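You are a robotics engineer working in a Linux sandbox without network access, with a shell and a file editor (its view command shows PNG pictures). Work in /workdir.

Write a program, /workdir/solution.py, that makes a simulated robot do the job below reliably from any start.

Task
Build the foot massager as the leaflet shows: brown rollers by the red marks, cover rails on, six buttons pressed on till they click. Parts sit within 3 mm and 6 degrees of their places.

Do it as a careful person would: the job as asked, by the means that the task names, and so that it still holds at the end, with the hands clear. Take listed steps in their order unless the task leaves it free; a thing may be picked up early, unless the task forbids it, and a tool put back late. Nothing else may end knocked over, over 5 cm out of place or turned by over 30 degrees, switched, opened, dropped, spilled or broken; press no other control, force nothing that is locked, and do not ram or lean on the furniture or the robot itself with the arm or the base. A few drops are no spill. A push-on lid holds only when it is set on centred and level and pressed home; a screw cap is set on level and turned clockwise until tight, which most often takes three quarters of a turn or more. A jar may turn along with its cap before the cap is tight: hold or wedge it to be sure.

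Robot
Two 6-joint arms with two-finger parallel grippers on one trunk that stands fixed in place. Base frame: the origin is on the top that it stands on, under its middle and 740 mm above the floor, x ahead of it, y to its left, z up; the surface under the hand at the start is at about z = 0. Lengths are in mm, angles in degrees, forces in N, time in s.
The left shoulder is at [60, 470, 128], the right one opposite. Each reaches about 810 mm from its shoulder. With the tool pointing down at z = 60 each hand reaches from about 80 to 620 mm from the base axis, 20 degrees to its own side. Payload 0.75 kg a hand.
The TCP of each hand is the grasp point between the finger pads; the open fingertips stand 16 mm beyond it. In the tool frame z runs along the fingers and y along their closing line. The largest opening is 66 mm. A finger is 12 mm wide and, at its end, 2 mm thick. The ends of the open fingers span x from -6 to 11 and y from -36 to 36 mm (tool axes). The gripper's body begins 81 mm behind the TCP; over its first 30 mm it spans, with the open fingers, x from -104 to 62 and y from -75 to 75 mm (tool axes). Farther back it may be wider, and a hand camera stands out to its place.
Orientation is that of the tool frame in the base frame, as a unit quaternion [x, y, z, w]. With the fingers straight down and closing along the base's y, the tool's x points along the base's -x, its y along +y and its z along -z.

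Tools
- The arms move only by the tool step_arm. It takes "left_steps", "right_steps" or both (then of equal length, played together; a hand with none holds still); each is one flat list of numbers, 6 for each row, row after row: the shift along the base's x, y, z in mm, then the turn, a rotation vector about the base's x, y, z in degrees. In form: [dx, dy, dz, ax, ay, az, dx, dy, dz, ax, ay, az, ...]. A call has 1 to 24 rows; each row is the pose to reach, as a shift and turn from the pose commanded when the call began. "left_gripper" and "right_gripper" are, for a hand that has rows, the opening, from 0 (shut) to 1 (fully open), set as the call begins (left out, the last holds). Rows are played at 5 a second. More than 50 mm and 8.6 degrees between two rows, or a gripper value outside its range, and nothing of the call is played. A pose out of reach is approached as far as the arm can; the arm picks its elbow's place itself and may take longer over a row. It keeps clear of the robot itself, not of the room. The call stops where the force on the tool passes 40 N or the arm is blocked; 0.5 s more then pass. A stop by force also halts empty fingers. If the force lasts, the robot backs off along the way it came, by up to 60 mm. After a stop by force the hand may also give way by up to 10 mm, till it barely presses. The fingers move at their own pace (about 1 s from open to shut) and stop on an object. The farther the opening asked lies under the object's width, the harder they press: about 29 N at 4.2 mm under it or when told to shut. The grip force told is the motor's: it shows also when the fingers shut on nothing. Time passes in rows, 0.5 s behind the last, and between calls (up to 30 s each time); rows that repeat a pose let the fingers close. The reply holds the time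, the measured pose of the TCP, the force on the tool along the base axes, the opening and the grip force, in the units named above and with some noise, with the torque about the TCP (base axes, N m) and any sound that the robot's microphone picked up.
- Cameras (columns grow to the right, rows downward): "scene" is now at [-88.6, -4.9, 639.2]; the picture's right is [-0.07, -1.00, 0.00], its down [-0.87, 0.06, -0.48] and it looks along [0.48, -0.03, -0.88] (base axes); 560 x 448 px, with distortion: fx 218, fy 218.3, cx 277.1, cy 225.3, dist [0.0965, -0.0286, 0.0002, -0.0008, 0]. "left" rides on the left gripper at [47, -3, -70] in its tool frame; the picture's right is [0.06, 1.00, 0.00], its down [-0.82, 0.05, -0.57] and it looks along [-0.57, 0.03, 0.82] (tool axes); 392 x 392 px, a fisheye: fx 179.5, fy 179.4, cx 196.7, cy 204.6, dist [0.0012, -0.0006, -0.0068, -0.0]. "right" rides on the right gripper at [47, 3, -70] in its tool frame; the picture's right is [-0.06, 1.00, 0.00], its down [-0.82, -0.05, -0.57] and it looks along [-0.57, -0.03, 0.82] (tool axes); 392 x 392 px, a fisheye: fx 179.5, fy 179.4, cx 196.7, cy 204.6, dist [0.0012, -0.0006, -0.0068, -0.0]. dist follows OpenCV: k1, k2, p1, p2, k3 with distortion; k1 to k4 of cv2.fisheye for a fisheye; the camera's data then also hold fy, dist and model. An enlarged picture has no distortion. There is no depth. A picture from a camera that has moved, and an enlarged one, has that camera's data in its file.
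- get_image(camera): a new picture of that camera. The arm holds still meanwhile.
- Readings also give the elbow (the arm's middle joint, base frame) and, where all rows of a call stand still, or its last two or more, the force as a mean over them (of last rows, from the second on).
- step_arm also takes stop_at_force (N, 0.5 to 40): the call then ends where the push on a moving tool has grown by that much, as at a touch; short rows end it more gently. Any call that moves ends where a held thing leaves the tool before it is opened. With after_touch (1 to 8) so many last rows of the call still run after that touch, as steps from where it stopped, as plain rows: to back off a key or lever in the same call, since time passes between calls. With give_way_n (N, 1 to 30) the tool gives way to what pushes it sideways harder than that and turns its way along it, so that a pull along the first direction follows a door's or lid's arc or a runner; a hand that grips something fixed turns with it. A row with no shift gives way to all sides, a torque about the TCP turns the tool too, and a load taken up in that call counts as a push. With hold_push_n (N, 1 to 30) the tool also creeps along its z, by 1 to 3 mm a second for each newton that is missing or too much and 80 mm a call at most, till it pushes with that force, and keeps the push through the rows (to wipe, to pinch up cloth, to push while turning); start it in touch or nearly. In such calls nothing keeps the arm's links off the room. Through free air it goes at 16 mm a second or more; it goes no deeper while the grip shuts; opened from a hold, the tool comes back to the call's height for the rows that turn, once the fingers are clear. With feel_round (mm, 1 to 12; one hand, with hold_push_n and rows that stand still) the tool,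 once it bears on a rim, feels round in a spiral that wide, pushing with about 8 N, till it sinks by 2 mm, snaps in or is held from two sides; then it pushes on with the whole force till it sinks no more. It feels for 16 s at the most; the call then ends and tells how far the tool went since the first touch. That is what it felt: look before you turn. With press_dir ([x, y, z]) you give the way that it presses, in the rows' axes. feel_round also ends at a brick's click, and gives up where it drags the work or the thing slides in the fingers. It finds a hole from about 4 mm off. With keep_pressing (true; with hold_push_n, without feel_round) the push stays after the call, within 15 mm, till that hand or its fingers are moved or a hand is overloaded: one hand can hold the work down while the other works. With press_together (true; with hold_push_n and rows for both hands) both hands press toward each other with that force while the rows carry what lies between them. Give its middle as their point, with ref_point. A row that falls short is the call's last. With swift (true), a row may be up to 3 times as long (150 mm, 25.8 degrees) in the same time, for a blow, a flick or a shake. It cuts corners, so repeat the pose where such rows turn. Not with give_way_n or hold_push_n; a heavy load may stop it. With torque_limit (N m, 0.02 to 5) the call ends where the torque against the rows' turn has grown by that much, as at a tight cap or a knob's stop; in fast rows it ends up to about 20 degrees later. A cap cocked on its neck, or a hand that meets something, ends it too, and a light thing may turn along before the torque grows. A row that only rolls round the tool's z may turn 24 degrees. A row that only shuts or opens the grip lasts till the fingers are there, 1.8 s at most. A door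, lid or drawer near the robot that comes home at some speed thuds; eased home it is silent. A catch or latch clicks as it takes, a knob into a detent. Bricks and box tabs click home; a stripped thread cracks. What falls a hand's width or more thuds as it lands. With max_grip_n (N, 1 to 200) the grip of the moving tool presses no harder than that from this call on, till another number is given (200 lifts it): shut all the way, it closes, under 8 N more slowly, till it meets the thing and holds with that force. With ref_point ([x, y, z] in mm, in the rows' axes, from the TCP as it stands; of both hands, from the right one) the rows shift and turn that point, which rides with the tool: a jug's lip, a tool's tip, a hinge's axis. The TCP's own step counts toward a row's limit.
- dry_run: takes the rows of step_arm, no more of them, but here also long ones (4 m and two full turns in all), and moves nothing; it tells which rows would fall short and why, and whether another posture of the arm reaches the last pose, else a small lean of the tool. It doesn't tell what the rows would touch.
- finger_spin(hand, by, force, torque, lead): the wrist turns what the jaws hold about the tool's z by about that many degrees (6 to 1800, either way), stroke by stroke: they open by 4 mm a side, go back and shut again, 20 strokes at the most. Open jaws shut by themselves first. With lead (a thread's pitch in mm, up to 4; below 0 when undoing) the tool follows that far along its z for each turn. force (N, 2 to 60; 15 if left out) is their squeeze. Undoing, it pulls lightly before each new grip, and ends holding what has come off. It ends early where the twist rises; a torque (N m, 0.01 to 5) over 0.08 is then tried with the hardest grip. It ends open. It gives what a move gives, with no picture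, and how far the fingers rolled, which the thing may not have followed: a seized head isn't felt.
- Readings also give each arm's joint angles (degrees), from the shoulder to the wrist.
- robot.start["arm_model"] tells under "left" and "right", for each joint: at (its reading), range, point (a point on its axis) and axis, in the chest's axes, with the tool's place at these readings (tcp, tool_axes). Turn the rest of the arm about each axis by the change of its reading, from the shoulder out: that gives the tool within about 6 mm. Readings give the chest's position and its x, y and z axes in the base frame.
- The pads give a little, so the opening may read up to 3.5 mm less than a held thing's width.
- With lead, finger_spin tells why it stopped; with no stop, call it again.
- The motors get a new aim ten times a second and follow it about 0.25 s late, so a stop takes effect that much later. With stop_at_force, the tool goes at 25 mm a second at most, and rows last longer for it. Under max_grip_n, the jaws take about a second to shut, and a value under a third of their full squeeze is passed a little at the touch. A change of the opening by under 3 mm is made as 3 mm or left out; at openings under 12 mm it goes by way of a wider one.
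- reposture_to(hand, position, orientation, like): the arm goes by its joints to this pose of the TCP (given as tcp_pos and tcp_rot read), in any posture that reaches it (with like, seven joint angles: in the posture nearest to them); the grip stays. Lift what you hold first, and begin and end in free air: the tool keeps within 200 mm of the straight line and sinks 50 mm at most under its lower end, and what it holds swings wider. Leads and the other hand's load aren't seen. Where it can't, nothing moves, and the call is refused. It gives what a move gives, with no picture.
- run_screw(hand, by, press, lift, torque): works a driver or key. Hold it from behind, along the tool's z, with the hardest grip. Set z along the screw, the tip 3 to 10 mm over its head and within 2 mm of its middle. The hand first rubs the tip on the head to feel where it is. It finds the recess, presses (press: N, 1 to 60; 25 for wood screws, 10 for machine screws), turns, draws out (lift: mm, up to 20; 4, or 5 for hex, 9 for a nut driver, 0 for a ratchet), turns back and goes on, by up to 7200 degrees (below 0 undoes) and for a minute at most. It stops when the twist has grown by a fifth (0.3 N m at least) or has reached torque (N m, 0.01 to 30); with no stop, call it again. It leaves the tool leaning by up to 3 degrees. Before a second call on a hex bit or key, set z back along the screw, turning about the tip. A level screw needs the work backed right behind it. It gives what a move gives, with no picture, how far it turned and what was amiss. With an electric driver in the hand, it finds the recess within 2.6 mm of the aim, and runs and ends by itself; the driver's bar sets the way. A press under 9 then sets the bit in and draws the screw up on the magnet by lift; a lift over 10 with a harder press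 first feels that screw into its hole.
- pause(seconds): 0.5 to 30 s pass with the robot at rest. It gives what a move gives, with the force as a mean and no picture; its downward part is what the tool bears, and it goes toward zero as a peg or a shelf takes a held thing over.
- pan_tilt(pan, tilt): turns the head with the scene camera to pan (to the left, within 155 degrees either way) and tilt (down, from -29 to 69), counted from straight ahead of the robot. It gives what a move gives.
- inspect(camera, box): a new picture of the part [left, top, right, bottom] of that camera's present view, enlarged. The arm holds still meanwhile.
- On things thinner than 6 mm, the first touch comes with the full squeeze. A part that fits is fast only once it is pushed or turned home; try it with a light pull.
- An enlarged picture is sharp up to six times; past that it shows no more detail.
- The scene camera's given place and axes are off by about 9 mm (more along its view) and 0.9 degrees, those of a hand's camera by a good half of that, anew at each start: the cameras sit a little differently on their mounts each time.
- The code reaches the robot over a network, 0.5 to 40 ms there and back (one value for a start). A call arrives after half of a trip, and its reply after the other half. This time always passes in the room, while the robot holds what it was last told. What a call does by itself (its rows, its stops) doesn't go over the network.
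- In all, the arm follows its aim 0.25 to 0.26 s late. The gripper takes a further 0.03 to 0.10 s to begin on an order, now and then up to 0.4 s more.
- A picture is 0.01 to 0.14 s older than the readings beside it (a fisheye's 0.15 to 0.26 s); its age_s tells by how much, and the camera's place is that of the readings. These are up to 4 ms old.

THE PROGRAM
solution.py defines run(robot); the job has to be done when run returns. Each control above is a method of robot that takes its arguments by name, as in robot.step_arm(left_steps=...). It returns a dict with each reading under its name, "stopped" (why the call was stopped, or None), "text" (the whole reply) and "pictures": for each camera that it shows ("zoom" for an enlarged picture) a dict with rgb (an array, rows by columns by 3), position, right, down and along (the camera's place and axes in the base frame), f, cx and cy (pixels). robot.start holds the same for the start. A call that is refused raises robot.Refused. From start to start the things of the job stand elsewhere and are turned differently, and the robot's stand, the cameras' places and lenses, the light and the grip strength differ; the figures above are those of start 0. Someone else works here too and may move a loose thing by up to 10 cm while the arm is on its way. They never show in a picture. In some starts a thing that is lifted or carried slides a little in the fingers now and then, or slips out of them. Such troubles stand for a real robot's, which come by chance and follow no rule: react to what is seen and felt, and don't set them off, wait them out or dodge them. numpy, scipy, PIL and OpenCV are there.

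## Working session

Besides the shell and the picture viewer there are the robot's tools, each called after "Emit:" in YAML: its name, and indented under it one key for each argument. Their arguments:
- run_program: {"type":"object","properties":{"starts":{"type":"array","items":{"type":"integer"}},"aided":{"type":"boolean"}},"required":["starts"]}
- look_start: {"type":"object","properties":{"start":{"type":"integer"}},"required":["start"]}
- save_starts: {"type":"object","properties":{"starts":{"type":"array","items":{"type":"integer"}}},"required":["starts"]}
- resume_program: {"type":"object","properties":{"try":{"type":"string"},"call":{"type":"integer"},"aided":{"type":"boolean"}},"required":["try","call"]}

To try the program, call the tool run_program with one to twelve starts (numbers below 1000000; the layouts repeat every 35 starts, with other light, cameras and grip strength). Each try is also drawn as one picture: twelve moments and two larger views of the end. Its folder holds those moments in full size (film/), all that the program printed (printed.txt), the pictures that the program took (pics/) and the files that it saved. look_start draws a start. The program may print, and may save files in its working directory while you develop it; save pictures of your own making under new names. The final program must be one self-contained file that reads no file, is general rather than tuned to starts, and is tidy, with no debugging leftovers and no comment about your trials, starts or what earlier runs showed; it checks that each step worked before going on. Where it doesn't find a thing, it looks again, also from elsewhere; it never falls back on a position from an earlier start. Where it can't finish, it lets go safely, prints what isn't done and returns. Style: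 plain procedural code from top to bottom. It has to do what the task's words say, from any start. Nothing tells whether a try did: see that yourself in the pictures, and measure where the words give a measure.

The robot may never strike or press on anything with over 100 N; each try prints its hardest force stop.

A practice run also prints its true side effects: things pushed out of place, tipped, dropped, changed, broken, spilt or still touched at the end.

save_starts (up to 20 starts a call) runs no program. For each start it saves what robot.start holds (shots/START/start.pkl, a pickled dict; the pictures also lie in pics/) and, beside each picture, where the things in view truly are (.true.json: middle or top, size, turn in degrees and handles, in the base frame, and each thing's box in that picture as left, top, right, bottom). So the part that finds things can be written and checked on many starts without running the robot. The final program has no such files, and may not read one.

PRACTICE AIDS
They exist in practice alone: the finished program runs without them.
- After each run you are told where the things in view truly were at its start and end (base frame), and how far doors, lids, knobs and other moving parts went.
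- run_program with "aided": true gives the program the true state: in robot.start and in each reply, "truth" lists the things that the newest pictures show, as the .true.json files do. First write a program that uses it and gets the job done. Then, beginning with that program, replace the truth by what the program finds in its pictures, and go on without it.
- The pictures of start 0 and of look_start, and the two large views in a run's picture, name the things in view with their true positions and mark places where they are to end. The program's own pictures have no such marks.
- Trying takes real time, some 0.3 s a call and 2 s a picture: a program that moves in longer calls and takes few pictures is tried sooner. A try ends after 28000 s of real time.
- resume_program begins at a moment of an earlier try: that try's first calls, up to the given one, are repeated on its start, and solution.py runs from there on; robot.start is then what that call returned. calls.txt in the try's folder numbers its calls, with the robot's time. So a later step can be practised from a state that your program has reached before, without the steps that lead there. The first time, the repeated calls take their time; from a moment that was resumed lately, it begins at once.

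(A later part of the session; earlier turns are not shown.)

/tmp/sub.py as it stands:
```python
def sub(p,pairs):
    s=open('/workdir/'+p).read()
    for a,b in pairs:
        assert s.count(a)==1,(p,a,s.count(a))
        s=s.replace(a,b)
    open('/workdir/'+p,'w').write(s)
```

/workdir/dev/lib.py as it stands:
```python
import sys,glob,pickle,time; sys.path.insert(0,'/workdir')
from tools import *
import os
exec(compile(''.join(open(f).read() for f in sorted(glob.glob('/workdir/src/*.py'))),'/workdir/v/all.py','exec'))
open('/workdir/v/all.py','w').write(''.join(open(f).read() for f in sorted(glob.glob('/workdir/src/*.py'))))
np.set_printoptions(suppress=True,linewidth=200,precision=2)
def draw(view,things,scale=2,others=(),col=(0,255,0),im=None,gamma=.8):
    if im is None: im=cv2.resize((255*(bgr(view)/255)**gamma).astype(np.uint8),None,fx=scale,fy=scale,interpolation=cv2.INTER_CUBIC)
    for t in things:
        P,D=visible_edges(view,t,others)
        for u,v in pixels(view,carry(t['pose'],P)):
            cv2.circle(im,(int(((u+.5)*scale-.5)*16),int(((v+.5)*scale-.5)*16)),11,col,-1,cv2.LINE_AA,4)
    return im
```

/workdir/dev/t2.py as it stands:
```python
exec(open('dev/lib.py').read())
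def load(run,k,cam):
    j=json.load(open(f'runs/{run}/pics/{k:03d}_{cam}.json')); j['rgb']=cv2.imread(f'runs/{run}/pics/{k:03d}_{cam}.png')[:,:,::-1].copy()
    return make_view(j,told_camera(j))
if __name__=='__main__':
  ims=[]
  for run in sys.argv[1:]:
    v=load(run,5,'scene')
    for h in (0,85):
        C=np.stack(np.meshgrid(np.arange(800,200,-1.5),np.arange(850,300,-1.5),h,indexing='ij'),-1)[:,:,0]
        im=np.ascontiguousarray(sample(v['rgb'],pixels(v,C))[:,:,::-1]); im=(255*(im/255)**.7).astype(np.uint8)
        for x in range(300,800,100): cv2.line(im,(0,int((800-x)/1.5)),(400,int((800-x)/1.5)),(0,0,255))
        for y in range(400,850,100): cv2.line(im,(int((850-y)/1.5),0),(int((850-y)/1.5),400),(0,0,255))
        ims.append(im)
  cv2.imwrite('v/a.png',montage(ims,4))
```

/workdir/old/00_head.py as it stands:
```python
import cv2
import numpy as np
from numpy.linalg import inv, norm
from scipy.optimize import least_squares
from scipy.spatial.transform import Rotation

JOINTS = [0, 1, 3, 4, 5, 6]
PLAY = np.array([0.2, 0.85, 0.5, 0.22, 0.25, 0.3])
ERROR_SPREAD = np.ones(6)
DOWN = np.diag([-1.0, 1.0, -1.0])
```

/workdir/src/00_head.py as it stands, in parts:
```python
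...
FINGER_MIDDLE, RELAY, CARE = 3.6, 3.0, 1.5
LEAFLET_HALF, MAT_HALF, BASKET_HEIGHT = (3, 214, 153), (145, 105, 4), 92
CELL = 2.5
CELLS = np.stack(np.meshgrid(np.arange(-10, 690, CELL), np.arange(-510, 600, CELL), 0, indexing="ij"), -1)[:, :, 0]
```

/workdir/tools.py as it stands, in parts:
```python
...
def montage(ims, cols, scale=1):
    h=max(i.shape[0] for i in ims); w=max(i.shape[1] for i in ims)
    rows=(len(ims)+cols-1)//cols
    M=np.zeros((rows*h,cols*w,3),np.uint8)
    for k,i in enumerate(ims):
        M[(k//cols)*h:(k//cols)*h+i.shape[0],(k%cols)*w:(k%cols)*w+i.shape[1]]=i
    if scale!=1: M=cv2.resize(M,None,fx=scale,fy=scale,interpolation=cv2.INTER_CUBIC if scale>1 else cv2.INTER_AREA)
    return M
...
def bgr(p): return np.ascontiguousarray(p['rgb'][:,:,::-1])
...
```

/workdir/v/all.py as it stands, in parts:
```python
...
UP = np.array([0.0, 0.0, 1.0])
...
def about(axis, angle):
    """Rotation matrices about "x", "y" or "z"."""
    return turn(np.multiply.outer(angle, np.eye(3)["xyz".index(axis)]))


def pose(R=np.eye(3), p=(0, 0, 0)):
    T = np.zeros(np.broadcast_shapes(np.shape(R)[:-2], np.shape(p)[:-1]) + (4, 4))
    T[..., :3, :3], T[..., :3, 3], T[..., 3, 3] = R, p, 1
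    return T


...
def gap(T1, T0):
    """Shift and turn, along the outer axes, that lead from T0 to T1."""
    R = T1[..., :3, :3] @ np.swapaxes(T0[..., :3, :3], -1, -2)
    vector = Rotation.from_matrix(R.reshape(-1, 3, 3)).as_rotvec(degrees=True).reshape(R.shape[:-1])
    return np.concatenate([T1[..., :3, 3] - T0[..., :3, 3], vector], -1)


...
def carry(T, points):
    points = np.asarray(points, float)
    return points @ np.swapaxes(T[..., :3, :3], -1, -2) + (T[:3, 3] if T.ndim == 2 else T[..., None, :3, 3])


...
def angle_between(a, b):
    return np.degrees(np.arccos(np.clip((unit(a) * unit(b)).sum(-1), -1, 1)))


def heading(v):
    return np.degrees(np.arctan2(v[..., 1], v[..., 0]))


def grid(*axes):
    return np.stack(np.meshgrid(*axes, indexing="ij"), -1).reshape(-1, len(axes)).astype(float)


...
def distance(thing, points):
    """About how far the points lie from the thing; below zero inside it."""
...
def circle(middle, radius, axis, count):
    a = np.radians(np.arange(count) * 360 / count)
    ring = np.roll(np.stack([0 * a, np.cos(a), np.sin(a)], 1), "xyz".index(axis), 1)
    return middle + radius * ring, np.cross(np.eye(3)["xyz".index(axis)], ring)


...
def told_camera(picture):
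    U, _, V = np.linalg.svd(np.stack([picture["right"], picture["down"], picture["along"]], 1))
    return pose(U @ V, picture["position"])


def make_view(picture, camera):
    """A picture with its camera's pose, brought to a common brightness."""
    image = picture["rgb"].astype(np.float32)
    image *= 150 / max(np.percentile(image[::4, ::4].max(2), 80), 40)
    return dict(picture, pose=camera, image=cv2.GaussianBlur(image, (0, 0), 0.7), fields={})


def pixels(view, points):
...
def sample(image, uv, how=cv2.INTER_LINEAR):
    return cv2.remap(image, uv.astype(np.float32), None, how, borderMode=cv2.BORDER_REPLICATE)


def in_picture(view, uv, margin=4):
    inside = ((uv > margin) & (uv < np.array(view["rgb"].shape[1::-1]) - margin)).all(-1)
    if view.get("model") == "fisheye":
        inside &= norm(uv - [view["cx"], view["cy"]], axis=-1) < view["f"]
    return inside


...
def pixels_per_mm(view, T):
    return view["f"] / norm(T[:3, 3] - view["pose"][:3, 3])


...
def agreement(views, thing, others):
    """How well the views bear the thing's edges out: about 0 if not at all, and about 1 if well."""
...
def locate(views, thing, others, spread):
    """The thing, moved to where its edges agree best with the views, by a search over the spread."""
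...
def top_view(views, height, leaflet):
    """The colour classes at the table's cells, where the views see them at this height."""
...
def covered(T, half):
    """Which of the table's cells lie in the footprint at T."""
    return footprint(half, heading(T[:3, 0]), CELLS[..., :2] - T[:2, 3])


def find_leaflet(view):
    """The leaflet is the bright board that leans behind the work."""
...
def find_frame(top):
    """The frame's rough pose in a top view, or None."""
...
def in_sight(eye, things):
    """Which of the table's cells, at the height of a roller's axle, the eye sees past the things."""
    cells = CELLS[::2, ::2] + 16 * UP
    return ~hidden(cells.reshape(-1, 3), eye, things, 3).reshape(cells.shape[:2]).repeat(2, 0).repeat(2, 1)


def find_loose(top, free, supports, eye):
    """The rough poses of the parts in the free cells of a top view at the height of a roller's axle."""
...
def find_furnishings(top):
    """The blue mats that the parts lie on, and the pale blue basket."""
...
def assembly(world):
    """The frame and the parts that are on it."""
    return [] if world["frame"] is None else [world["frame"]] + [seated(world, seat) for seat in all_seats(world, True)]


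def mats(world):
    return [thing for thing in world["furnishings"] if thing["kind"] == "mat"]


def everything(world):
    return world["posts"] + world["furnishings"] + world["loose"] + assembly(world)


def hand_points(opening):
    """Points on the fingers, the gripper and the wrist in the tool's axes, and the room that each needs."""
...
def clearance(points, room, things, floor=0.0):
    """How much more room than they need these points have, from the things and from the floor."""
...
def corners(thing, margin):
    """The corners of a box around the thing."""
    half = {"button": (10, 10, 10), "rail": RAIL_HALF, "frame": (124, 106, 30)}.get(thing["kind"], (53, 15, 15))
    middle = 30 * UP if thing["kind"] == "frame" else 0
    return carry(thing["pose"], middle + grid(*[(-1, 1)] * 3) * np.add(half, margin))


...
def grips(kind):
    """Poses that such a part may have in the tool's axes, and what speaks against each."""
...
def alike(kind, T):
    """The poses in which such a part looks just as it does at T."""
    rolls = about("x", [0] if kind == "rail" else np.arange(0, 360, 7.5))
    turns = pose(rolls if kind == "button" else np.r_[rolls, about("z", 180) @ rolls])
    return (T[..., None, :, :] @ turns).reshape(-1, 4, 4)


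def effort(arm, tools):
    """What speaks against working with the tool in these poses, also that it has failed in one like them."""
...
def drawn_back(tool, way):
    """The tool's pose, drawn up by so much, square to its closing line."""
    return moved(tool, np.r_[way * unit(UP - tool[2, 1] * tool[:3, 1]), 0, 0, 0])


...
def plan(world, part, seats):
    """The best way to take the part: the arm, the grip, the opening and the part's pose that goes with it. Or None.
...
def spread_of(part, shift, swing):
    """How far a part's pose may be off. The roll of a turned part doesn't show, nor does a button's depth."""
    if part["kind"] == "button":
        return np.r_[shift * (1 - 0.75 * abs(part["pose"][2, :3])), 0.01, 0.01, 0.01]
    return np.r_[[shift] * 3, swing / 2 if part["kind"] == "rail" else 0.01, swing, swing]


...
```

View /workdir/v/a.png

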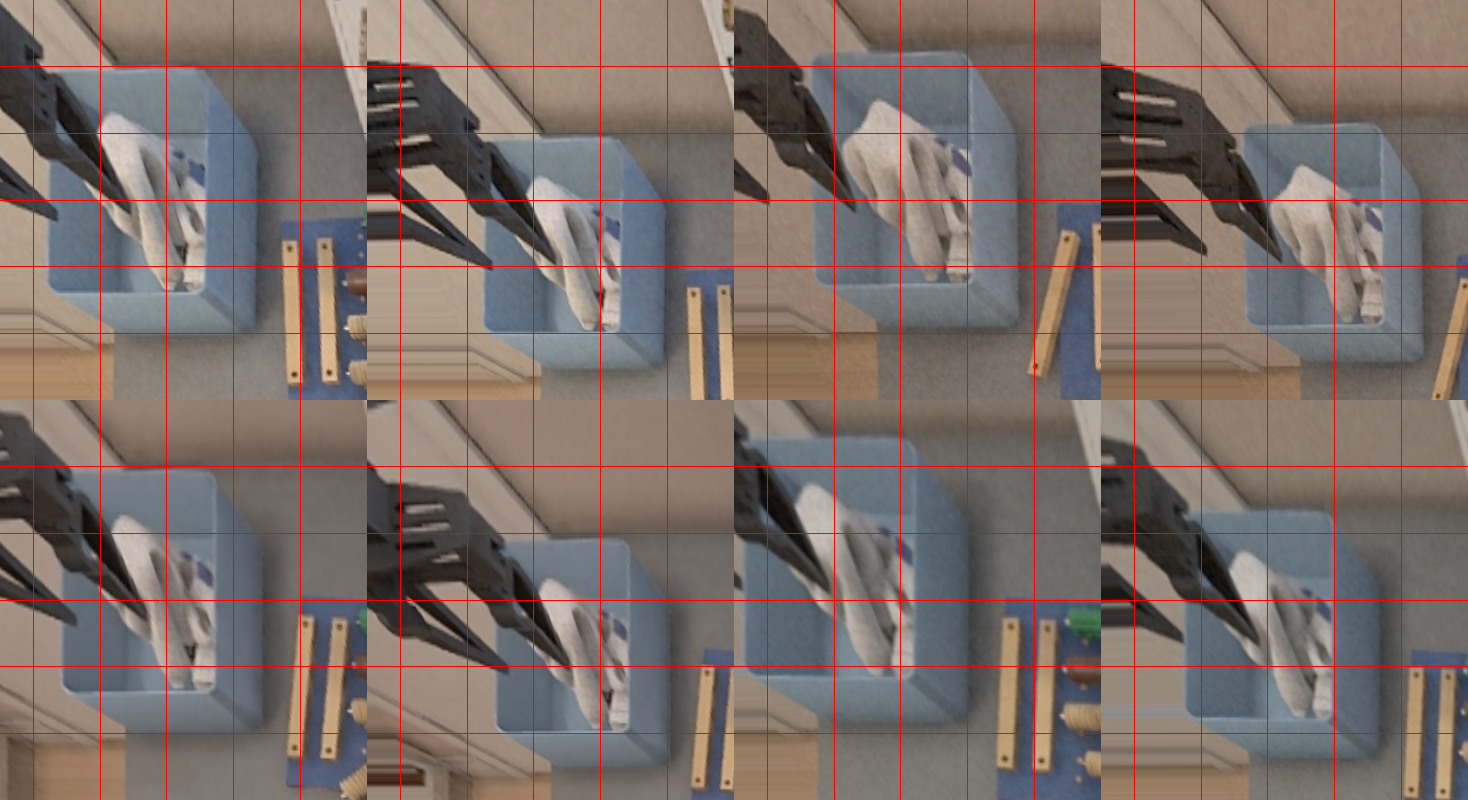

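```bash
cd /workdir && export OMP_NUM_THREADS=1 && cat > dev/t3.py <<'E'
exec(open('dev/lib.py').read())
C=pickle.load(open('runs/024_start89/checks.pkl','rb')); print(sorted(C))
W=pickle.loads(C[sorted(C)[-3]])
for t in W['furnishings']+W['loose']: print(t['kind'],t['pose'][:3,3],heading(t['pose'][:3,0]),t.get('half'))
part=[p for p in W['loose'] if p['kind']=='rail'][0]
seats=[s for s in W['steps'][4] if not s['filled']]
print(part['pose']); print(plan(W,part,seats))
things=[t for t in everything(W) if t is not part]
poses,costs=grips('rail'); starts=alike('rail',part['pose'])
for arm in W['arms']:
  for g in poses:
    tools=starts@inv(g); e=effort(arm,tools)
    for k in range(len(e)):
      if e[k]<np.inf:
        pts,room=hand_points(26); path=np.array([drawn_back(tools[k],w) for w in (0,12,30)])
        cl=[(round(float((distance(t,carry(path,pts))-room).min()),1),t['kind']) for t in things]
        print(arm['hand'],tools[k][:3,3],'pitch %.0f'%angle_between(tools[k][:3,2],-UP),'e %.1f'%e[k],min(cl), round(clearance(carry(path,pts),room,[]),1))
E
python3 dev/t3.py | head -90
```

```text
[51, 86, 127, 169, 209, 253, 276, 333, 372, 422, 495, 546, 554, 560, 566, 572, 578, 584, 590, 596, 602, 608, 614, 620, 626, 632, 638, 644]
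leaflet [616.8  -86.   132.36] 0.0 [  3. 214. 153.]
mat [ 352.5 -290.     4. ] 0.0 (145, 105, 4)
mat [342.5 260.    4. ] 0.0 (145, 105, 4)
basket [494.75 508.5   42.  ] 0.0 [192.75  89.    50.  ]
rail [339.14 373.2    6.  ] 165.0 None
button [ 370.01 -407.04    9.  ] 0.0 None
button [ 253.73 -429.79    9.  ] 0.0 None
button [ 329.34 -379.39   17.  ] 0.0 None
button [ 429.18 -379.39   17.  ] 0.0 None
button [ 481.6  -379.39   17.  ] 0.0 None
button [ 160.21 -384.29    9.  ] 0.0 None
[[ -0.97  -0.26   0.   339.14]
 [  0.26  -0.97   0.   373.2 ]
 [  0.     0.     1.     6.  ]
 [  0.     0.     0.     1.  ]]
None
left [348.07 370.81  12.14] pitch 38 e 1.5 (-15.9, 'basket') -0.9
left [304.12 382.58  12.14] pitch 38 e 1.5 (-27.7, 'basket') -0.9
left [349.25 370.49  13.73] pitch 38 e 1.5 (-15.6, 'basket') 0.6
left [305.3  382.27  13.73] pitch 38 e 1.5 (-27.3, 'basket') 0.6
left [347.22 371.04  13.29] pitch 30 e 1.0 (-18.0, 'basket') -0.7
left [303.27 382.81  13.29] pitch 30 e 0.9 (-27.6, 'basket') -0.7
left [348.19 370.78  15.03] pitch 30 e 1.0 (-17.8, 'basket') 1.1
left [304.24 382.55  15.03] pitch 30 e 0.9 (-25.8, 'basket') 1.1
left [346.23 371.3   14.32] pitch 23 e 0.5 (-19.5, 'basket') -0.3
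left [302.28 383.08  14.32] pitch 23 e 0.5 (-20.0, 'basket') -0.3
left [346.97 371.1   16.17] pitch 23 e 0.5 (-17.6, 'basket') 1.5
left [303.02 382.88  16.17] pitch 23 e 0.5 (-20.2, 'basket') 1.5
left [345.12 371.6   15.21] pitch 15 e 0.3 (-12.7, 'basket') 0.1
left [301.17 383.37  15.21] pitch 15 e 0.3 (-12.7, 'basket') 0.1
left [345.62 371.46  17.14] pitch 15 e 0.3 (-10.9, 'basket') 2.1
left [301.67 383.24  17.14] pitch 15 e 0.3 (-11.8, 'basket') 2.1
left [343.91 371.92  15.94] pitch 8 e 0.1 (-13.3, 'basket') 0.7
left [299.96 383.7   15.94] pitch 8 e 0.1 (-13.5, 'basket') 0.7
left [344.16 371.86  17.92] pitch 8 e 0.1 (-13.2, 'basket') 2.7
left [300.21 383.63  17.92] pitch 8 e 0.1 (-13.5, 'basket') 2.7
left [342.62 372.27  16.5 ] pitch 0 e 0.1 (-15.6, 'basket') 1.3
left [298.67 384.05  16.5 ] pitch 0 e 0.1 (-15.7, 'basket') 1.3
left [342.62 372.27  18.5 ] pitch 0 e 0.1 (-15.6, 'basket') 3.3
left [298.67 384.05  18.5 ] pitch 0 e 0.1 (-15.7, 'basket') 3.3
left [341.26 372.63  16.88] pitch 8 e 0.3 (-17.7, 'basket') 0.7
left [297.31 384.41  16.88] pitch 8 e 0.3 (-18.0, 'basket') 0.7
left [341.01 372.7   18.86] pitch 8 e 0.3 (-17.8, 'basket') 2.7
left [297.06 384.48  18.86] pitch 8 e 0.3 (-18.0, 'basket') 2.7
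left [339.87 373.    17.07] pitch 15 e 0.8 (-19.8, 'basket') 0.1
left [295.92 384.78  17.07] pitch 15 e 0.8 (-20.3, 'basket') 0.1
left [339.37 373.14  19.01] pitch 15 e 0.8 (-19.9, 'basket') 2.1
left [295.42 384.92  19.01] pitch 15 e 0.8 (-20.0, 'basket') 2.1
left [338.47 373.38  17.08] pitch 23 e 2.0 (-15.5, 'basket') -0.3
left [294.52 385.16  17.08] pitch 23 e 2.0 (-12.3, 'basket') -0.3
left [337.73 373.58  18.93] pitch 23 e 1.9 (-14.8, 'basket') 1.5
left [293.78 385.35  18.93] pitch 23 e 1.9 (-12.4, 'basket') 1.5
```

```bash
cd /workdir && export OMP_NUM_THREADS=1 && cat > dev/t4.py <<'E'
exec(open('dev/t2.py').read().split("if __name__")[0])
ims=[]
for run in sys.argv[1:]:
    Cs=pickle.load(open(f'runs/{run}/checks.pkl','rb')); W=pickle.loads(Cs[min(Cs)])
    v=load(run,5,'scene'); v['pose']=W['scene error']@v['pose']
    s=2.2
    C=np.stack(np.meshgrid(np.arange(850,-150,-s),np.arange(800,-700,-s),0,indexing='ij'),-1)[:,:,0]
    im=np.ascontiguousarray(sample(v['rgb'],pixels(v,C))[:,:,::-1]); im=(255*(im/255)**.7).astype(np.uint8)
    for x in (-100,0,700,800): cv2.line(im,(0,int((850-x)/s)),(900,int((850-x)/s)),(0,0,255))
    for y in (-600,-500,600,700): cv2.line(im,(int((800-y)/s),0),(int((800-y)/s),900),(0,0,255))
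    ims.append(im)
cv2.imwrite('v/a.png',montage(ims,2))
E
python3 dev/t4.py 024_start59 024_start89 024_start48 024_start66
```

```text
(no output)
```

View /workdir/v/a.png

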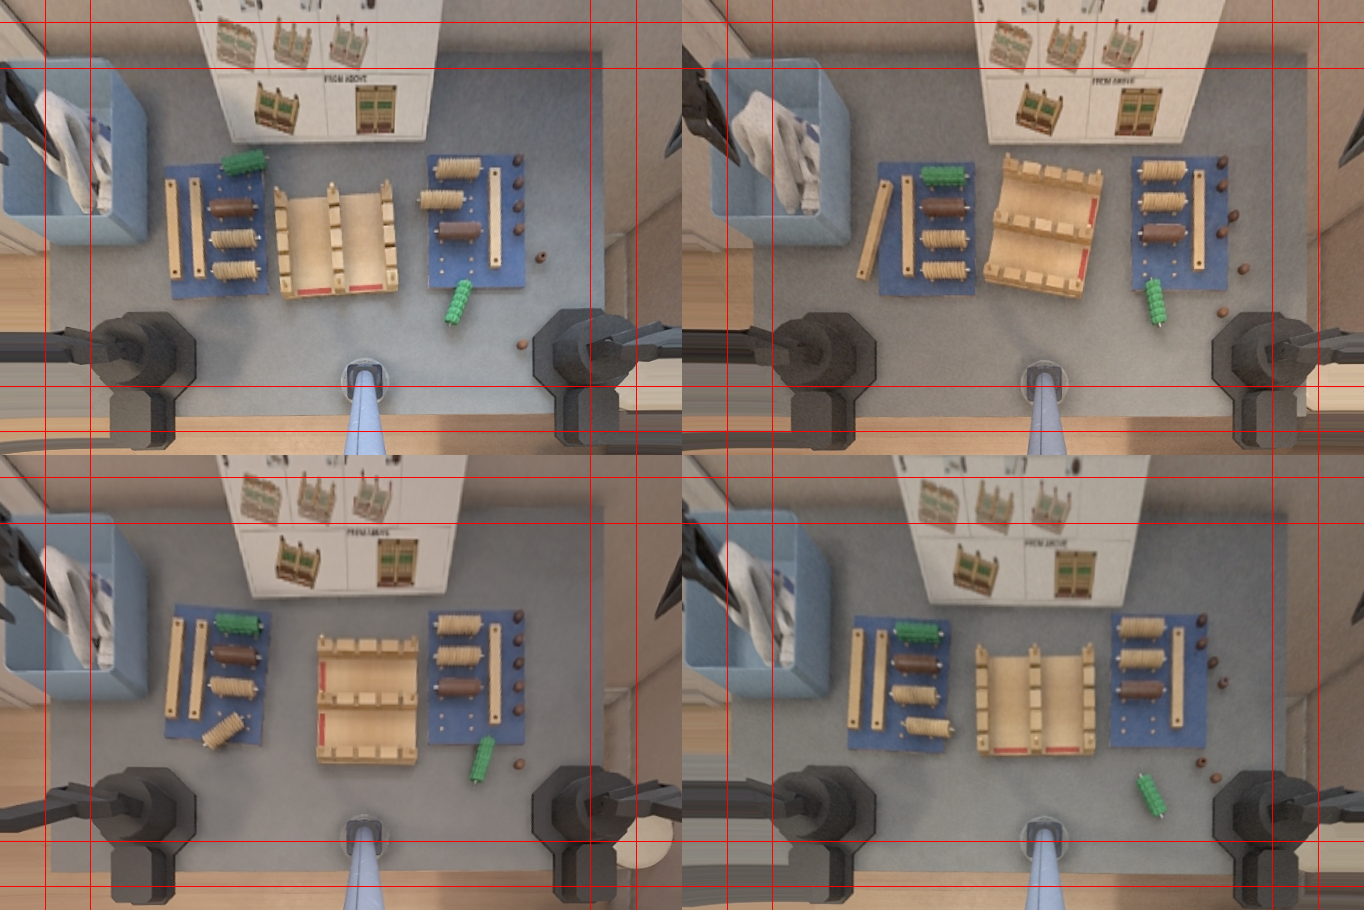

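```bash
cd /workdir && export OMP_NUM_THREADS=1 && cat /tmp/sub.py && cat > dev/t5.py <<'E'
exec(open('dev/t2.py').read().split("if __name__")[0])
import re
def surveys(run):
    names=sorted(os.path.basename(f)[:-5] for f in glob.glob(f'runs/{run}/pics/*.json'))
    for n in names:
        k=int(n.split('_')[0])
        if n.endswith('scene') and all(f'{k+i:03d}_zoom' in names for i in (1,2,3,4,5)): yield k
def world_at(run,k):
    Cs=pickle.load(open(f'runs/{run}/checks.pkl','rb')); ks=[c for c in sorted(Cs) if c>=k]
    return pickle.loads(Cs[ks[0]]) if ks else pickle.load(open(f'runs/{run}/log.pkl','rb'))[1]
if __name__=='__main__':
  for run in sys.argv[1:]:
    print(run,list(surveys(run)))
E
python3 dev/t5.py 021_start39 021_start43 021_start47 021_start54 021_start61 021_start67 024_start48 024_start59 024_start66 024_start89; grep -n "survey" runs/024_start59/printed.txt | cut -c1-420 | head -8
```

```text
def sub(p,pairs):
    s=open('/workdir/'+p).read()
    for a,b in pairs:
        assert s.count(a)==1,(p,a,s.count(a))
        s=s.replace(a,b)
    open('/workdir/'+p,'w').write(s)
021_start39 [5, 50, 56, 1077, 1393, 756, 771, 820, 842]
021_start43 [5, 48, 54, 82, 1043, 1261, 1296, 303, 628]
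021_start47 [5, 51, 57, 1117, 1129, 1156, 1252, 835, 965]
021_start54 [5, 50, 56, 1073, 824, 849, 860, 885, 896, 921, 932, 965, 981, 997]
021_start61 [5, 49, 55, 1128, 1141, 1154, 1166, 1179, 1191, 1257, 778]
021_start67 [5, 50, 56, 1103, 1165, 749, 906]
024_start48 [5, 51, 57, 323, 461, 660, 702, 725, 731, 737, 743, 749, 755, 761, 767, 773, 779, 785, 791, 827, 863, 900, 936]
024_start59 [5, 52, 58, 307, 416, 425, 434, 443, 452, 461, 470, 479, 488, 497, 506, 516, 526, 535, 544]
024_start66 [5, 52, 58, 1113, 439, 608, 710]
024_start89 [5, 53, 59, 462, 598, 604, 610, 616, 622, 628, 634, 640, 646, 652, 658, 664, 670, 676, 682, 688, 694]
2:[9 8s] survey True [('rai', 321, 403), ('rai', 323, 351), ('rai', 346, -288), ('rib', 231, 266), ('rib', 379, -170), ('rib', 297, 269), ('rib', 445, -207), ('gre', 162, -207), ('gre', 455, 246), ('smo', 312, -207), ('smo', 361, 271), ('but', 319, -339), ('but', 419, -339), ('but', 369, -339), ('but', 74, -351), ('but', 469, -339), ('but', 263, -391)]
16:[46 91s]  survey True [('rai', 321, 403), ('rai', 346, -288), ('rai', 323, 351), ('rib', 231, 266), ('rib', 379, -170), ('rib', 297, 269), ('rib', 445, -207), ('gre', 162, -207), ('gre', 455, 246), ('smo', 312, -207), ('smo', 361, 271), ('but', 319, -339), ('but', 369, -339), ('but', 419, -339), ('but', 74, -351), ('but', 469, -339), ('but', 261, -389)]
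18:[52 91s]  survey True [('rai', 336, 411), ('rai', 338, 358), ('rai', 361, -280), ('rib', 460, -200), ('rib', 394, -162), ('rib', 310, 276), ('rib', 243, 271), ('gre', 177, -202), ('gre', 470, 254), ('smo', 327, -202), ('smo', 376, 278), ('but', 334, -331), ('but', 384, -331), ('but', 436, -331), ('but', 89, -343), ('but', 279, -384), ('but', 486, -331)]
137:[277 407s] survey True [('rai', 338, 358), ('rai', 336, 411), ('rai', 361, -280), ('rib', 243, 271), ('rib', 460, -200), ('rib', 30, 555), ('rib', -4, 555), ('gre', 160, -257), ('smo', 25, -455), ('but', 334, -331), ('but', 384, -331), ('but', 436, -331), ('but', 279, -384), ('but', 89, -343), ('but', 484, -331)]
196:[380 564s] survey True [('rai', 338, 358), ('rai', 336, 411), ('rai', 361, -280), ('rib', 5, 555), ('rib', 285, 555), ('rib', 537, 117), ('rib', 40, 552), ('smo', 25, -452), ('but', 334, -331), ('but', 384, -331), ('but', 436, -331), ('but', 279, -384), ('but', 89, -343), ('but', 484, -331)]
201:[389 583s] survey True [('rai', 338, 358), ('rai', 336, 411), ('rai', 361, -280), ('rib', 5, 555), ('rib', 40, 552), ('rib', 535, 117), ('rib', 282, 557), ('smo', 25, -452), ('but', 334, -331), ('but', 384, -331), ('but', 436, -331), ('but', 89, -343), ('but', 279, -384), ('but', 486, -331)]
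206:[398 601s] survey True [('rai', 338, 358), ('rai', 336, 411), ('rai', 361, -280), ('rib', 7, 555), ('rib', 537, 120), ('rib', 280, 557), ('rib', 40, 552), ('smo', 25, -455), ('but', 334, -331), ('but', 384, -331), ('but', 436, -331), ('but', 279, -384), ('but', 89, -343), ('but', 486, -331)]
211:[407 620s] survey True [('rai', 338, 358), ('rai', 338, 411), ('rai', 361, -280), ('rib', 5, 555), ('rib', 535, 112), ('rib', 257, 582), ('rib', 40, 555), ('smo', 25, -455), ('but', 334, -331), ('but', 384, -331), ('but', 436, -331), ('but', 279, -384), ('but', 89, -343), ('but', 484, -331)]
```

```bash
cd /workdir && export OMP_NUM_THREADS=1 && python3 - <<'E'
import sys; sys.path.insert(0,'/tmp')
from sub import sub
sub('src/00_head.py',[("np.arange(-10, 690, CELL), np.arange(-510, 600, CELL)","np.arange(-50, 712, CELL), np.arange(-530, 660, CELL)"),
 ("(145, 105, 4), 92","(145, 105, 4), 86")])
E
cat > dev/t6.py <<'E'
exec(open('dev/t5.py').read().split("if __name__")[0])
out=[]
for run in sys.argv[1:]:
  ks=[k for k in surveys(run) if k>54]
  for k in ks[:2]+ks[2:][::5]:
    W=world_at(run,k-3)
    if k<65: 
        for st in W['steps']:
            for s in st: s['filled']=False
    vs=[load(run,k,'scene')]+[load(run,k+i,'zoom') for i in (1,2,3,4,5)]
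    for v in vs: v['pose']=W['scene error']@v['pose']
    t0=time.time()
    leaflet=find_leaflet(vs[0]); top=top_view(vs[:5],16,leaflet); rough=find_frame(top)
    if rough is None: print(run,k,'NO FRAME'); continue
    fur=find_furnishings(top_view(vs[:5],8,leaflet)); W['furnishings']=[leaflet]+fur
    eye=vs[0]['pose'][:3,3]
    fixed=W['posts']+[t for t in fur if t['kind']=='basket']
    parts=find_loose(top,in_sight(eye,assembly(W)+fixed)&~covered(rough['pose'],(130,112)),mats(W),eye)
    t1=time.time(); res=[]
    for p in parts:
        v=max(vs[:5],key=lambda view: in_picture(view,pixels(view,corners(p,0))).mean()**3*pixels_per_mm(view,p['pose']))
        oth=fixed+assembly(W)+[leaflet]
        f=locate([v],p,oth,spread_of(p,5,5)); f=locate([v],f,oth,spread_of(p,2.5,2.5))
        res.append('%s%d,%d:%.2f'%(p['kind'][:2],*p['pose'][:2,3],agreement([v],f,oth)))
    b=[t for t in fur if t['kind']=='basket']
    print(run[-2:],k,'fr',gap(rough['pose'],W['frame']['pose'])[[0,1,5]].round(),'bk',b and (b[0]['pose'][:2,3]-b[0]['half'][:2]).round(),'%.0f+%.0fs'%(t1-t0,time.time()-t1),' '.join(res),flush=True)
E
(python3 dev/t6.py 021_start39 021_start43 021_start47 021_start54 021_start61 > v/o1.txt 2>&1 &) ; python3 dev/t6.py 021_start67 024_start48 024_start59 024_start66 024_start89 > v/o2.txt 2>&1; sleep 20; cat v/o1.txt v/o2.txt | cut -c1-400
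```

```text
Traceback (most recent call last):
  File "/workdir/dev/t6.py", line 1, in <module>
    exec(open('dev/t5.py').read().split("if __name__")[0])
    ~~~~^^^^^^^^^^^^^^^^^^^^^^^^^^^^^^^^^^^^^^^^^^^^^^^^^^
  File "<string>", line 1
    exec(open('dev/t2.py').read().split("
                                        ^
SyntaxError: unterminated string literal (detected at line 1)
Traceback (most recent call last):
  File "/workdir/dev/t6.py", line 1, in <module>
    exec(open('dev/t5.py').read().split("if __name__")[0])
    ~~~~^^^^^^^^^^^^^^^^^^^^^^^^^^^^^^^^^^^^^^^^^^^^^^^^^^
  File "<string>", line 1
    exec(open('dev/t2.py').read().split("
                                        ^
SyntaxError: unterminated string literal (detected at line 1)
```

```bash
cd /workdir && export OMP_NUM_THREADS=1 && cat >> dev/lib.py <<'E'
def load(run,k,cam):
    j=json.load(open(f'runs/{run}/pics/{k:03d}_{cam}.json')); j['rgb']=cv2.imread(f'runs/{run}/pics/{k:03d}_{cam}.png')[:,:,::-1].copy()
    return make_view(j,told_camera(j))
def surveys(run):
    names=[os.path.basename(f)[:-5] for f in glob.glob(f'runs/{run}/pics/*.json')]
    return sorted(k for n in names for k in [int(n.split('_')[0])] if n.endswith('scene') and all(f'{k+i:03d}_zoom' in names for i in (1,2,3,4,5)))
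def world_at(run,k):
    Cs=pickle.load(open(f'runs/{run}/checks.pkl','rb')); ks=[c for c in sorted(Cs) if c>=k]
    return pickle.loads(Cs[ks[0]]) if ks else pickle.load(open(f'runs/{run}/log.pkl','rb'))[1]
E
sed -i "1s#.*#exec(open('dev/lib.py').read())#" dev/t6.py; ls runs/021_start39/*.pkl
(python3 dev/t6.py 021_start39 021_start43 021_start47 021_start54 021_start61 > v/o1.txt 2>&1 &) ; python3 dev/t6.py 021_start67 024_start48 024_start59 024_start66 024_start89 > v/o2.txt 2>&1; sleep 20; cat v/o1.txt v/o2.txt | cut -c1-400
```

```text
runs/021_start39/checks.pkl
runs/021_start39/lags.pkl
runs/021_start39/log.pkl
Traceback (most recent call last):
  File "/workdir/dev/t6.py", line 18, in <module>
    parts=find_loose(top,in_sight(eye,assembly(W)+fixed)&~covered(rough['pose'],(130,112)),mats(W),eye)
                         ~~~~~~~~~~~~~~~~~~~~~~~~~~~~~~~^~~~~~~~~~~~~~~~~~~~~~~~~~~~~~~~~~
ValueError: operands could not be broadcast together with shapes (306,476) (305,476) 
Traceback (most recent call last):
  File "/workdir/dev/t6.py", line 18, in <module>
    parts=find_loose(top,in_sight(eye,assembly(W)+fixed)&~covered(rough['pose'],(130,112)),mats(W),eye)
                         ~~~~~~~~~~~~~~~~~~~~~~~~~~~~~~~^~~~~~~~~~~~~~~~~~~~~~~~~~~~~~~~~~
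ValueError: operands could not be broadcast together with shapes (306,476) (305,476) 
```

```bash
cd /workdir && export OMP_NUM_THREADS=1 && sed -i 's/np.arange(-50, 712, CELL)/np.arange(-50, 710, CELL)/' src/00_head.py && sed -i "s/in_sight(eye,assembly(W)+fixed)/in_sight(eye,assembly(W))/; s/oth=fixed+assembly/oth=assembly/" dev/t6.py
(python3 dev/t6.py 021_start39 021_start43 021_start47 021_start54 021_start61 > v/o1.txt 2>&1 &) ; python3 dev/t6.py 021_start67 024_start48 024_start59 024_start66 024_start89 > v/o2.txt 2>&1; sleep 20; cat v/o1.txt v/o2.txt | cut -c1-400
```

```text
39 56 fr [-7.  1.  0.] bk [320. 457.] 6+1s ra371,396:1.15 ra368,343:1.18 ra348,-283:1.21 ri383,-204:1.00 ri263,271:0.97 ri327,266:0.98 ri480,-187:0.99 gr95,-120:1.11 gr460,256:0.89 sm317,-204:0.99 sm393,261:0.98 bu430,-366:1.22 bu114,-338:1.34 bu321,-334:1.27 bu160,-379:1.37 bu371,-336:1.30 bu501,-389:1.19
39 756 fr [3. 0. 1.] bk [320. 457.] 4+1s ra92,132:1.04 bu114,-338:1.35 bu321,-334:1.34 bu162,-381:1.37 bu430,-366:1.28 bu371,-336:1.37 bu501,-392:1.28
39 771 fr [3. 0. 1.] bk [320. 457.] 4+0s ra92,132:1.05 bu160,-379:1.37 bu430,-366:1.27 bu321,-334:1.35 bu114,-338:1.34 bu371,-336:1.36 bu501,-389:1.25
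43 82 fr [-5.  4.  1.] bk [330. 454.] 6+1s ra386,391:1.17 ra373,341:1.20 ra358,-288:1.23 ri393,-207:1.00 ri255,284:0.97 ri460,-207:1.03 ri322,271:0.95 gr132,-127:1.10 gr525,217:0.91 sm327,-204:1.00 sm386,256:1.04 bu306,-366:1.17 bu104,-331:1.34 bu160,-361:1.38 bu434,-339:1.31 bu376,-349:1.28 bu496,-314:1.34
43 303 fr [-3.  4.  1.] bk [330. 454.] 8+1s ra371,341:1.22 ra386,391:1.18 ra358,-288:1.25 ri255,284:0.97 ri460,-207:1.06 gr132,-127:1.09 gr525,217:0.89 bu104,-331:1.35 bu306,-366:1.22 bu160,-361:1.39 bu434,-339:1.33 bu376,-349:1.36 bu494,-311:1.34
43 628 fr [-5.  4.  0.] bk [330. 454.] 5+1s ra371,341:1.22 ra386,391:1.18 ra358,-288:1.26 ri182,87:1.03 bu157,-361:1.37 bu104,-331:1.35 bu306,-366:1.23 bu434,-339:1.34 bu376,-349:1.36 bu494,-311:1.34
47 57 fr [2. 0. 0.] bk [307. 464.] 8+2s ra353,406:1.16 ra346,356:1.19 ra358,-280:1.21 ri393,-199:0.99 ri240,286:0.98 ri307,278:0.91 ri517,-127:0.84 gr182,-145:1.05 gr507,172:0.92 sm327,-199:0.97 sm371,271:1.04 bu162,-359:1.37 bu346,-324:1.33 bu284,-331:1.33 bu384,-331:1.31 bu484,-331:1.32 bu435,-353:1.31
47 835 fr [-4.  0. -0.] bk [307. 464.] 4+0s bu162,-359:1.38 bu429,-349:1.36 bu484,-331:1.37 bu36,-141:1.33 bu473,-528:0.15
47 965 fr [-4.  1. -1.] bk [307. 464.] 5+0s bu435,-404:1.33 bu429,-349:1.36 bu51,-101:1.38 bu339,-528:0.30 bu557,-128:0.00
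54 56 fr [-4. -1. -2.] bk [302. 417.] 7+2s ra336,373:1.18 ra353,-328:1.19 ra341,295:1.21 ri240,214:1.00 ri307,214:0.99 ri455,-246:0.97 ri389,-246:0.94 gr180,-235:1.11 gr440,217:0.95 sm374,217:0.94 sm319,-246:1.04 bu253,-429:1.23 bu367,-407:1.18 bu326,-376:1.22 bu160,-384:1.28 bu426,-379:1.20 bu476,-376:1.17
54 824 fr [-8.  3. -1.] bk [302. 417.] 5+0s ra237,650:0.39 bu74,101:1.33
54 849 fr [-8.  3. -1.] bk [302. 417.] 4+0s ra237,650:0.38 bu74,101:1.33
54 932 fr [-5.  2. -1.] bk [302. 417.] 4+0s ra237,650:0.39 bu74,101:1.33
61 55 fr [-4.  5.  2.] bk [320. 462.] 6+2s ra363,396:1.16 ra361,343:1.20 ra356,-283:1.22 ri389,-202:1.00 ri327,261:0.96 ri455,-202:1.02 ri231,276:0.84 gr258,-200:1.07 gr637,340:0.91 sm322,-202:1.04 sm394,261:0.96 bu157,-361:1.36 bu319,-326:1.33 bu249,-324:1.35 bu369,-379:1.13 bu281,-530:0.36 bu253,-530:0.14
61 778 fr [-2.  4.  2.] bk [317. 462.] 4+0s bu430,-424:1.29 bu94,-144:1.29 bu464,-349:1.23 bu281,-530:0.35 bu157,-530:0.31 bu248,-530:0.14
61 1128 fr [-3.  6.  1.] bk [317. 462.] 4+0s bu281,-530:0.38 bu464,-349:1.24 bu251,-530:0.12 bu170,-530:0.29 bu220,-530:0.15 bu554,-116:0.00
61 1191 fr [-3.  5.  1.] bk [314. 462.] 4+0s bu283,-530:0.36 bu464,-349:1.24 bu251,-530:0.11 bu157,-530:0.30 bu334,-528:0.32 bu210,-530:0.15
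67 56 fr [-7. -2. -1.] bk [310. 464.] 7+1s ra291,408:1.17 ra358,-283:1.21 ra361,343:1.18 ri260,261:0.98 ri327,261:0.93 ri389,-202:0.97 ri520,-205:0.88 gr238,-145:0.99 gr458,261:0.88 sm322,-202:1.02 sm391,261:0.96 bu372,-364:1.29 bu331,-334:1.30 bu431,-334:1.32 bu281,-334:1.33 bu180,-331:1.33 bu491,-314:1.28
67 749 fr [-7. -3. -1.] bk [310. 464.] 4+0s bu369,-364:1.33 bu147,78:1.35 bu431,-334:1.37 bu491,-314:1.33 bu142,-245:1.34 bu165,-528:0.32
67 906 fr [-7. -3. -1.] bk [310. 464.] 4+1s sm250,-530:0.35 bu145,-103:1.35 bu51,131:1.34 bu165,-528:0.33 bu193,-528:0.17 bu395,-530:0.17 bu574,-530:0.14
48 57 fr [-4. -1.  0.] bk [304. 464.] 6+1s ra366,356:1.18 ra371,406:1.15 ra356,-280:1.20 ri231,298:0.98 ri324,279:0.94 ri391,-200:1.02 ri458,-200:1.05 gr172,-252:1.02 gr458,266:0.89 sm324,-202:1.00 sm394,274:0.98 bu167,-338:1.35 bu281,-331:1.27 bu431,-331:1.28 bu331,-331:1.27 bu381,-331:1.31 bu484,-331:1.29
48 323 fr [-3. -2.  1.] bk [304. 464.] 9+1s ra366,356:1.22 ra371,408:1.17 ra356,-280:1.22 ri391,-200:0.98 ri458,-200:1.00 ri377,-530:0.21 ri472,-530:0.14 gr115,22:1.10 bu167,-338:1.36 bu331,-331:1.29 bu281,-331:1.29 bu431,-331:1.30 bu381,-331:1.33 bu484,-331:1.30
48 461 fr [-4. -1.  1.] bk [304. 464.] 7+1s ra366,356:1.22 ra356,-280:1.24 ra371,408:1.18 ri662,-530:0.12 ri420,-530:0.11 ri515,-530:0.13 bu167,-338:1.36 bu331,-331:1.33 bu281,-331:1.33 bu431,-331:1.33 bu381,-331:1.37 bu484,-331:1.35
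48 737 fr [-28.   0.   0.] bk [304. 464.] 5+1s ra610,-533:0.29 ri442,-530:0.19 bu167,-336:1.36 bu331,-331:1.35 bu281,-331:1.35 bu431,-331:1.35 bu381,-331:1.39 bu484,-331:1.36
48 767 fr [-12.   1.   1.] bk [304. 464.] 5+1s ri560,-530:0.12 ri462,-530:0.16 ri655,-530:0.13 ri372,-530:0.25 bu167,-338:1.36 bu331,-331:1.35 bu281,-331:1.35 bu431,-331:1.34 bu381,-331:1.38 bu484,-331:1.35
48 827 fr [-28.   0.   0.] bk [304. 464.] 6+1s ra613,-533:0.29 ri445,-530:0.18 bu167,-336:1.36 bu331,-331:1.34 bu281,-331:1.35 bu431,-331:1.34 bu381,-331:1.38 bu484,-334:1.36
59 58 fr [-8.  2. -2.] bk [380. 494.] 7+2s ra336,411:1.16 ra338,358:1.20 ra361,-280:1.24 ri394,-162:1.02 ri460,-200:1.02 ri310,276:0.96 ri243,271:0.91 gr177,-202:1.08 gr470,254:0.93 sm327,-202:1.05 sm376,278:0.98 bu334,-331:1.37 bu384,-331:1.30 bu89,-343:1.32 bu436,-331:1.28 bu279,-384:1.32 bu486,-331:1.22
59 307 fr [-5.  1. -2.] bk [424. 472.] 7+1s ra338,358:1.23 ra336,411:1.16 ra361,-280:1.25 ri243,271:0.93 ri460,-200:1.06 ri420,612:0.25 ri-7,582:0.12 gr160,-257:1.01 sm25,-455:0.17 bu334,-331:1.37 bu384,-331:1.30 bu436,-331:1.27 bu89,-343:1.32 bu279,-384:1.33 bu484,-331:1.18
59 416 fr [-9.  2. -2.] bk [422. 472.] 5+1s ra338,358:1.23 ra336,411:1.17 ra361,-280:1.25 ri420,612:0.27 ri-9,580:0.11 ri-27,502:0.10 ri272,615:0.27 sm25,-452:0.26 bu334,-331:1.38 bu384,-331:1.32 bu436,-331:1.28 bu89,-343:1.31 bu279,-384:1.30 bu117,637:0.38
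59 461 fr [-9.  2. -2.] bk [400. 467.] 6+1s ra338,358:1.22 ra336,411:1.17 ra361,-280:1.25 ri2,587:0.18 ri417,610:0.20 ri-34,505:0.17 ri267,615:0.26 sm25,-455:0.22 bu334,-331:1.37 bu384,-331:1.31 bu89,-343:1.31 bu436,-331:1.28 bu279,-384:1.33 bu484,-331:1.21
59 506 fr [-6.  2. -2.] bk [384. 464.] 7+1s ra338,358:1.23 ra336,411:1.17 ra361,-280:1.25 ri417,610:0.25 ri-4,582:0.11 ri-34,502:0.16 ri277,615:0.24 sm25,-452:0.19 bu334,-331:1.37 bu384,-331:1.31 bu89,-343:1.32 bu436,-334:1.28 bu279,-384:1.32 bu484,-331:1.20
66 58 fr [-4.  1.  1.] bk [310. 464.] 7+1s ra348,408:1.15 ra346,356:1.18 ra351,-283:1.21 ri384,-202:0.98 ri450,-202:1.00 ri307,279:0.93 ri240,249:0.93 gr97,-225:1.09 gr438,269:0.90 sm317,-202:0.99 sm374,274:1.00 bu387,-361:1.23 bu137,-369:1.36 bu424,-334:1.27 bu342,-384:1.11 bu170,-336:1.36 bu474,-334:1.25
66 439 fr [-6.  0.  1.] bk [310. 467.] 6+1s ra343,356:1.21 ra348,408:1.16 ra348,-280:1.24 bu137,-369:1.36 bu387,-361:1.27 bu424,-334:1.33 bu344,-384:1.20 bu170,-336:1.36 bu474,-334:1.31
66 608 fr [-5.  0.  1.] bk [310. 470.] 5+1s bu137,-369:1.36 bu387,-361:1.29 bu424,-334:1.34 bu474,-334:1.33 bu344,-384:1.21 bu170,-336:1.36
89 59 fr [-3.  2. -2.] bk [304. 420.] 7+2s ra339,373:1.20 ra356,-328:1.19 ra343,295:1.22 ri243,214:1.02 ri310,214:1.03 ri389,-246:0.94 ri455,-246:0.94 gr180,-235:1.11 gr443,217:0.99 sm376,217:0.99 sm322,-246:1.05 bu253,-429:1.26 bu370,-407:1.20 bu329,-379:1.21 bu429,-379:1.25 bu160,-384:1.32 bu481,-379:1.23
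89 462 fr [-3.  1. -1.] bk [304. 422.] 6+1s ra343,295:1.24 ra356,-328:1.21 ra339,373:1.21 ri167,642:0.29 ri260,642:0.28 bu253,-429:1.27 bu370,-407:1.21 bu329,-379:1.21 bu429,-379:1.24 bu160,-384:1.31 bu481,-379:1.18
89 598 fr [-4.  1. -2.] bk [302. 420.] 5+1s ra339,373:1.21 ra222,652:0.35 bu253,-429:1.28 bu329,-379:1.22 bu370,-407:1.21 bu429,-379:1.23 bu160,-384:1.32 bu481,-379:1.19
89 628 fr [-4.  1. -2.] bk [304. 422.] 5+1s ra339,373:1.21 ra224,652:0.36 bu370,-407:1.21 bu329,-379:1.23 bu253,-429:1.27 bu160,-384:1.31 bu429,-379:1.24 bu479,-379:1.18
89 658 fr [-4.  1. -2.] bk [304. 420.] 5+1s ra339,373:1.21 ra222,652:0.35 bu253,-429:1.27 bu370,-407:1.20 bu329,-379:1.23 bu429,-379:1.23 bu481,-379:1.19 bu160,-384:1.31
89 688 fr [-4.  1. -2.] bk [304. 420.] 5+1s ra339,373:1.22 ra224,652:0.36 bu370,-407:1.20 bu329,-379:1.23 bu253,-429:1.26 bu429,-379:1.26 bu160,-384:1.31 bu481,-379:1.20
```

```bash
cd /workdir && export OMP_NUM_THREADS=1 && cat > dev/t7.py <<'E'
exec(open('dev/lib.py').read())
ims=[]
for run in sys.argv[1:]:
    if run.isdigit():
        S=pickle.load(open(f'shots/{run}/start.pkl','rb')); p=S['pictures']['scene']; v=make_view(p,told_camera(p))
    else: v=load(run,5,'scene')
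    im=v['image']; tint=np.log((im[...,2]+10)/(im[...,0]+10))
    half=np.array([145,102.5,43])
    s=np.linspace(-.8,.8,10)
    rim=np.r_[grid([-1],s,[-1]),grid(s,[-1],[-1]),grid([1],s,[1]),grid(s,[1],[1])]
    inw=-9*np.trunc(rim)*[1,1,0]
    best=np.array([450.,550,0])
    for ranges in ([np.arange(-150,151,8),np.arange(-130,131,8),np.arange(-20,21,4)],[np.arange(-8,9,2)]*2+[np.arange(-3,4)]):
        tries=best+grid(*ranges); T=pose(about('z',tries[:,2]),tries*[1,1,0])
        a,b=(sample(tint,pixels(v,carry(T,rim*half+half*UP+d))) for d in (inw,-inw))
        sc=np.clip(a-b,-.15,.15).mean(1); best=tries[sc.argmax()]
    print(run[-7:],best[:2]-half[:2],best[2],'%.3f'%sc.max(),end=' | ')
    T=pose(about('z',best[2]),best*[1,1,0]); I=cv2.resize(bgr(v),None,fx=2,fy=2)
    for u in pixels(v,carry(T,rim*half+half*UP)): cv2.circle(I,tuple((u*2+.5).astype(int).tolist()),2,(0,0,255),-1)
    ims.append(I[200:520,:380])
cv2.imwrite('v/a.png',montage(ims,5))
E
python3 dev/t7.py 021_start39 021_start43 021_start47 021_start54 021_start61 021_start67 024_start48 024_start59 024_start66 024_start89 016_start26 017_start7 019_start12 019_start5 015_start2 015_start40 3 10 11 19
```

```text
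start39 [343.  515.5] 0.0 0.104 | start43 [339.  475.5] 1.0 0.141 | start47 [323.  481.5] 0.0 0.133 | start54 [315.  433.5] 0.0 0.144 | start61 [317.  497.5] 1.0 0.147 | start67 [313.  463.5] -3.0 0.145 | start48 [309.  453.5] 0.0 0.149 | start59 [299.  467.5] 3.0 0.148 | start66 [325.  507.5] -1.0 0.096 | start89 [317.  427.5] 0.0 0.142 | Traceback (most recent call last):
  File "/workdir/dev/t7.py", line 6, in <module>
    else: v=load(run,5,'scene')
            ~~~~^^^^^^^^^^^^^^^
  File "<string>", line 15, in load
FileNotFoundError: [Errno 2] No such file or directory: 'runs/016_start26/pics/005_scene.json'
```

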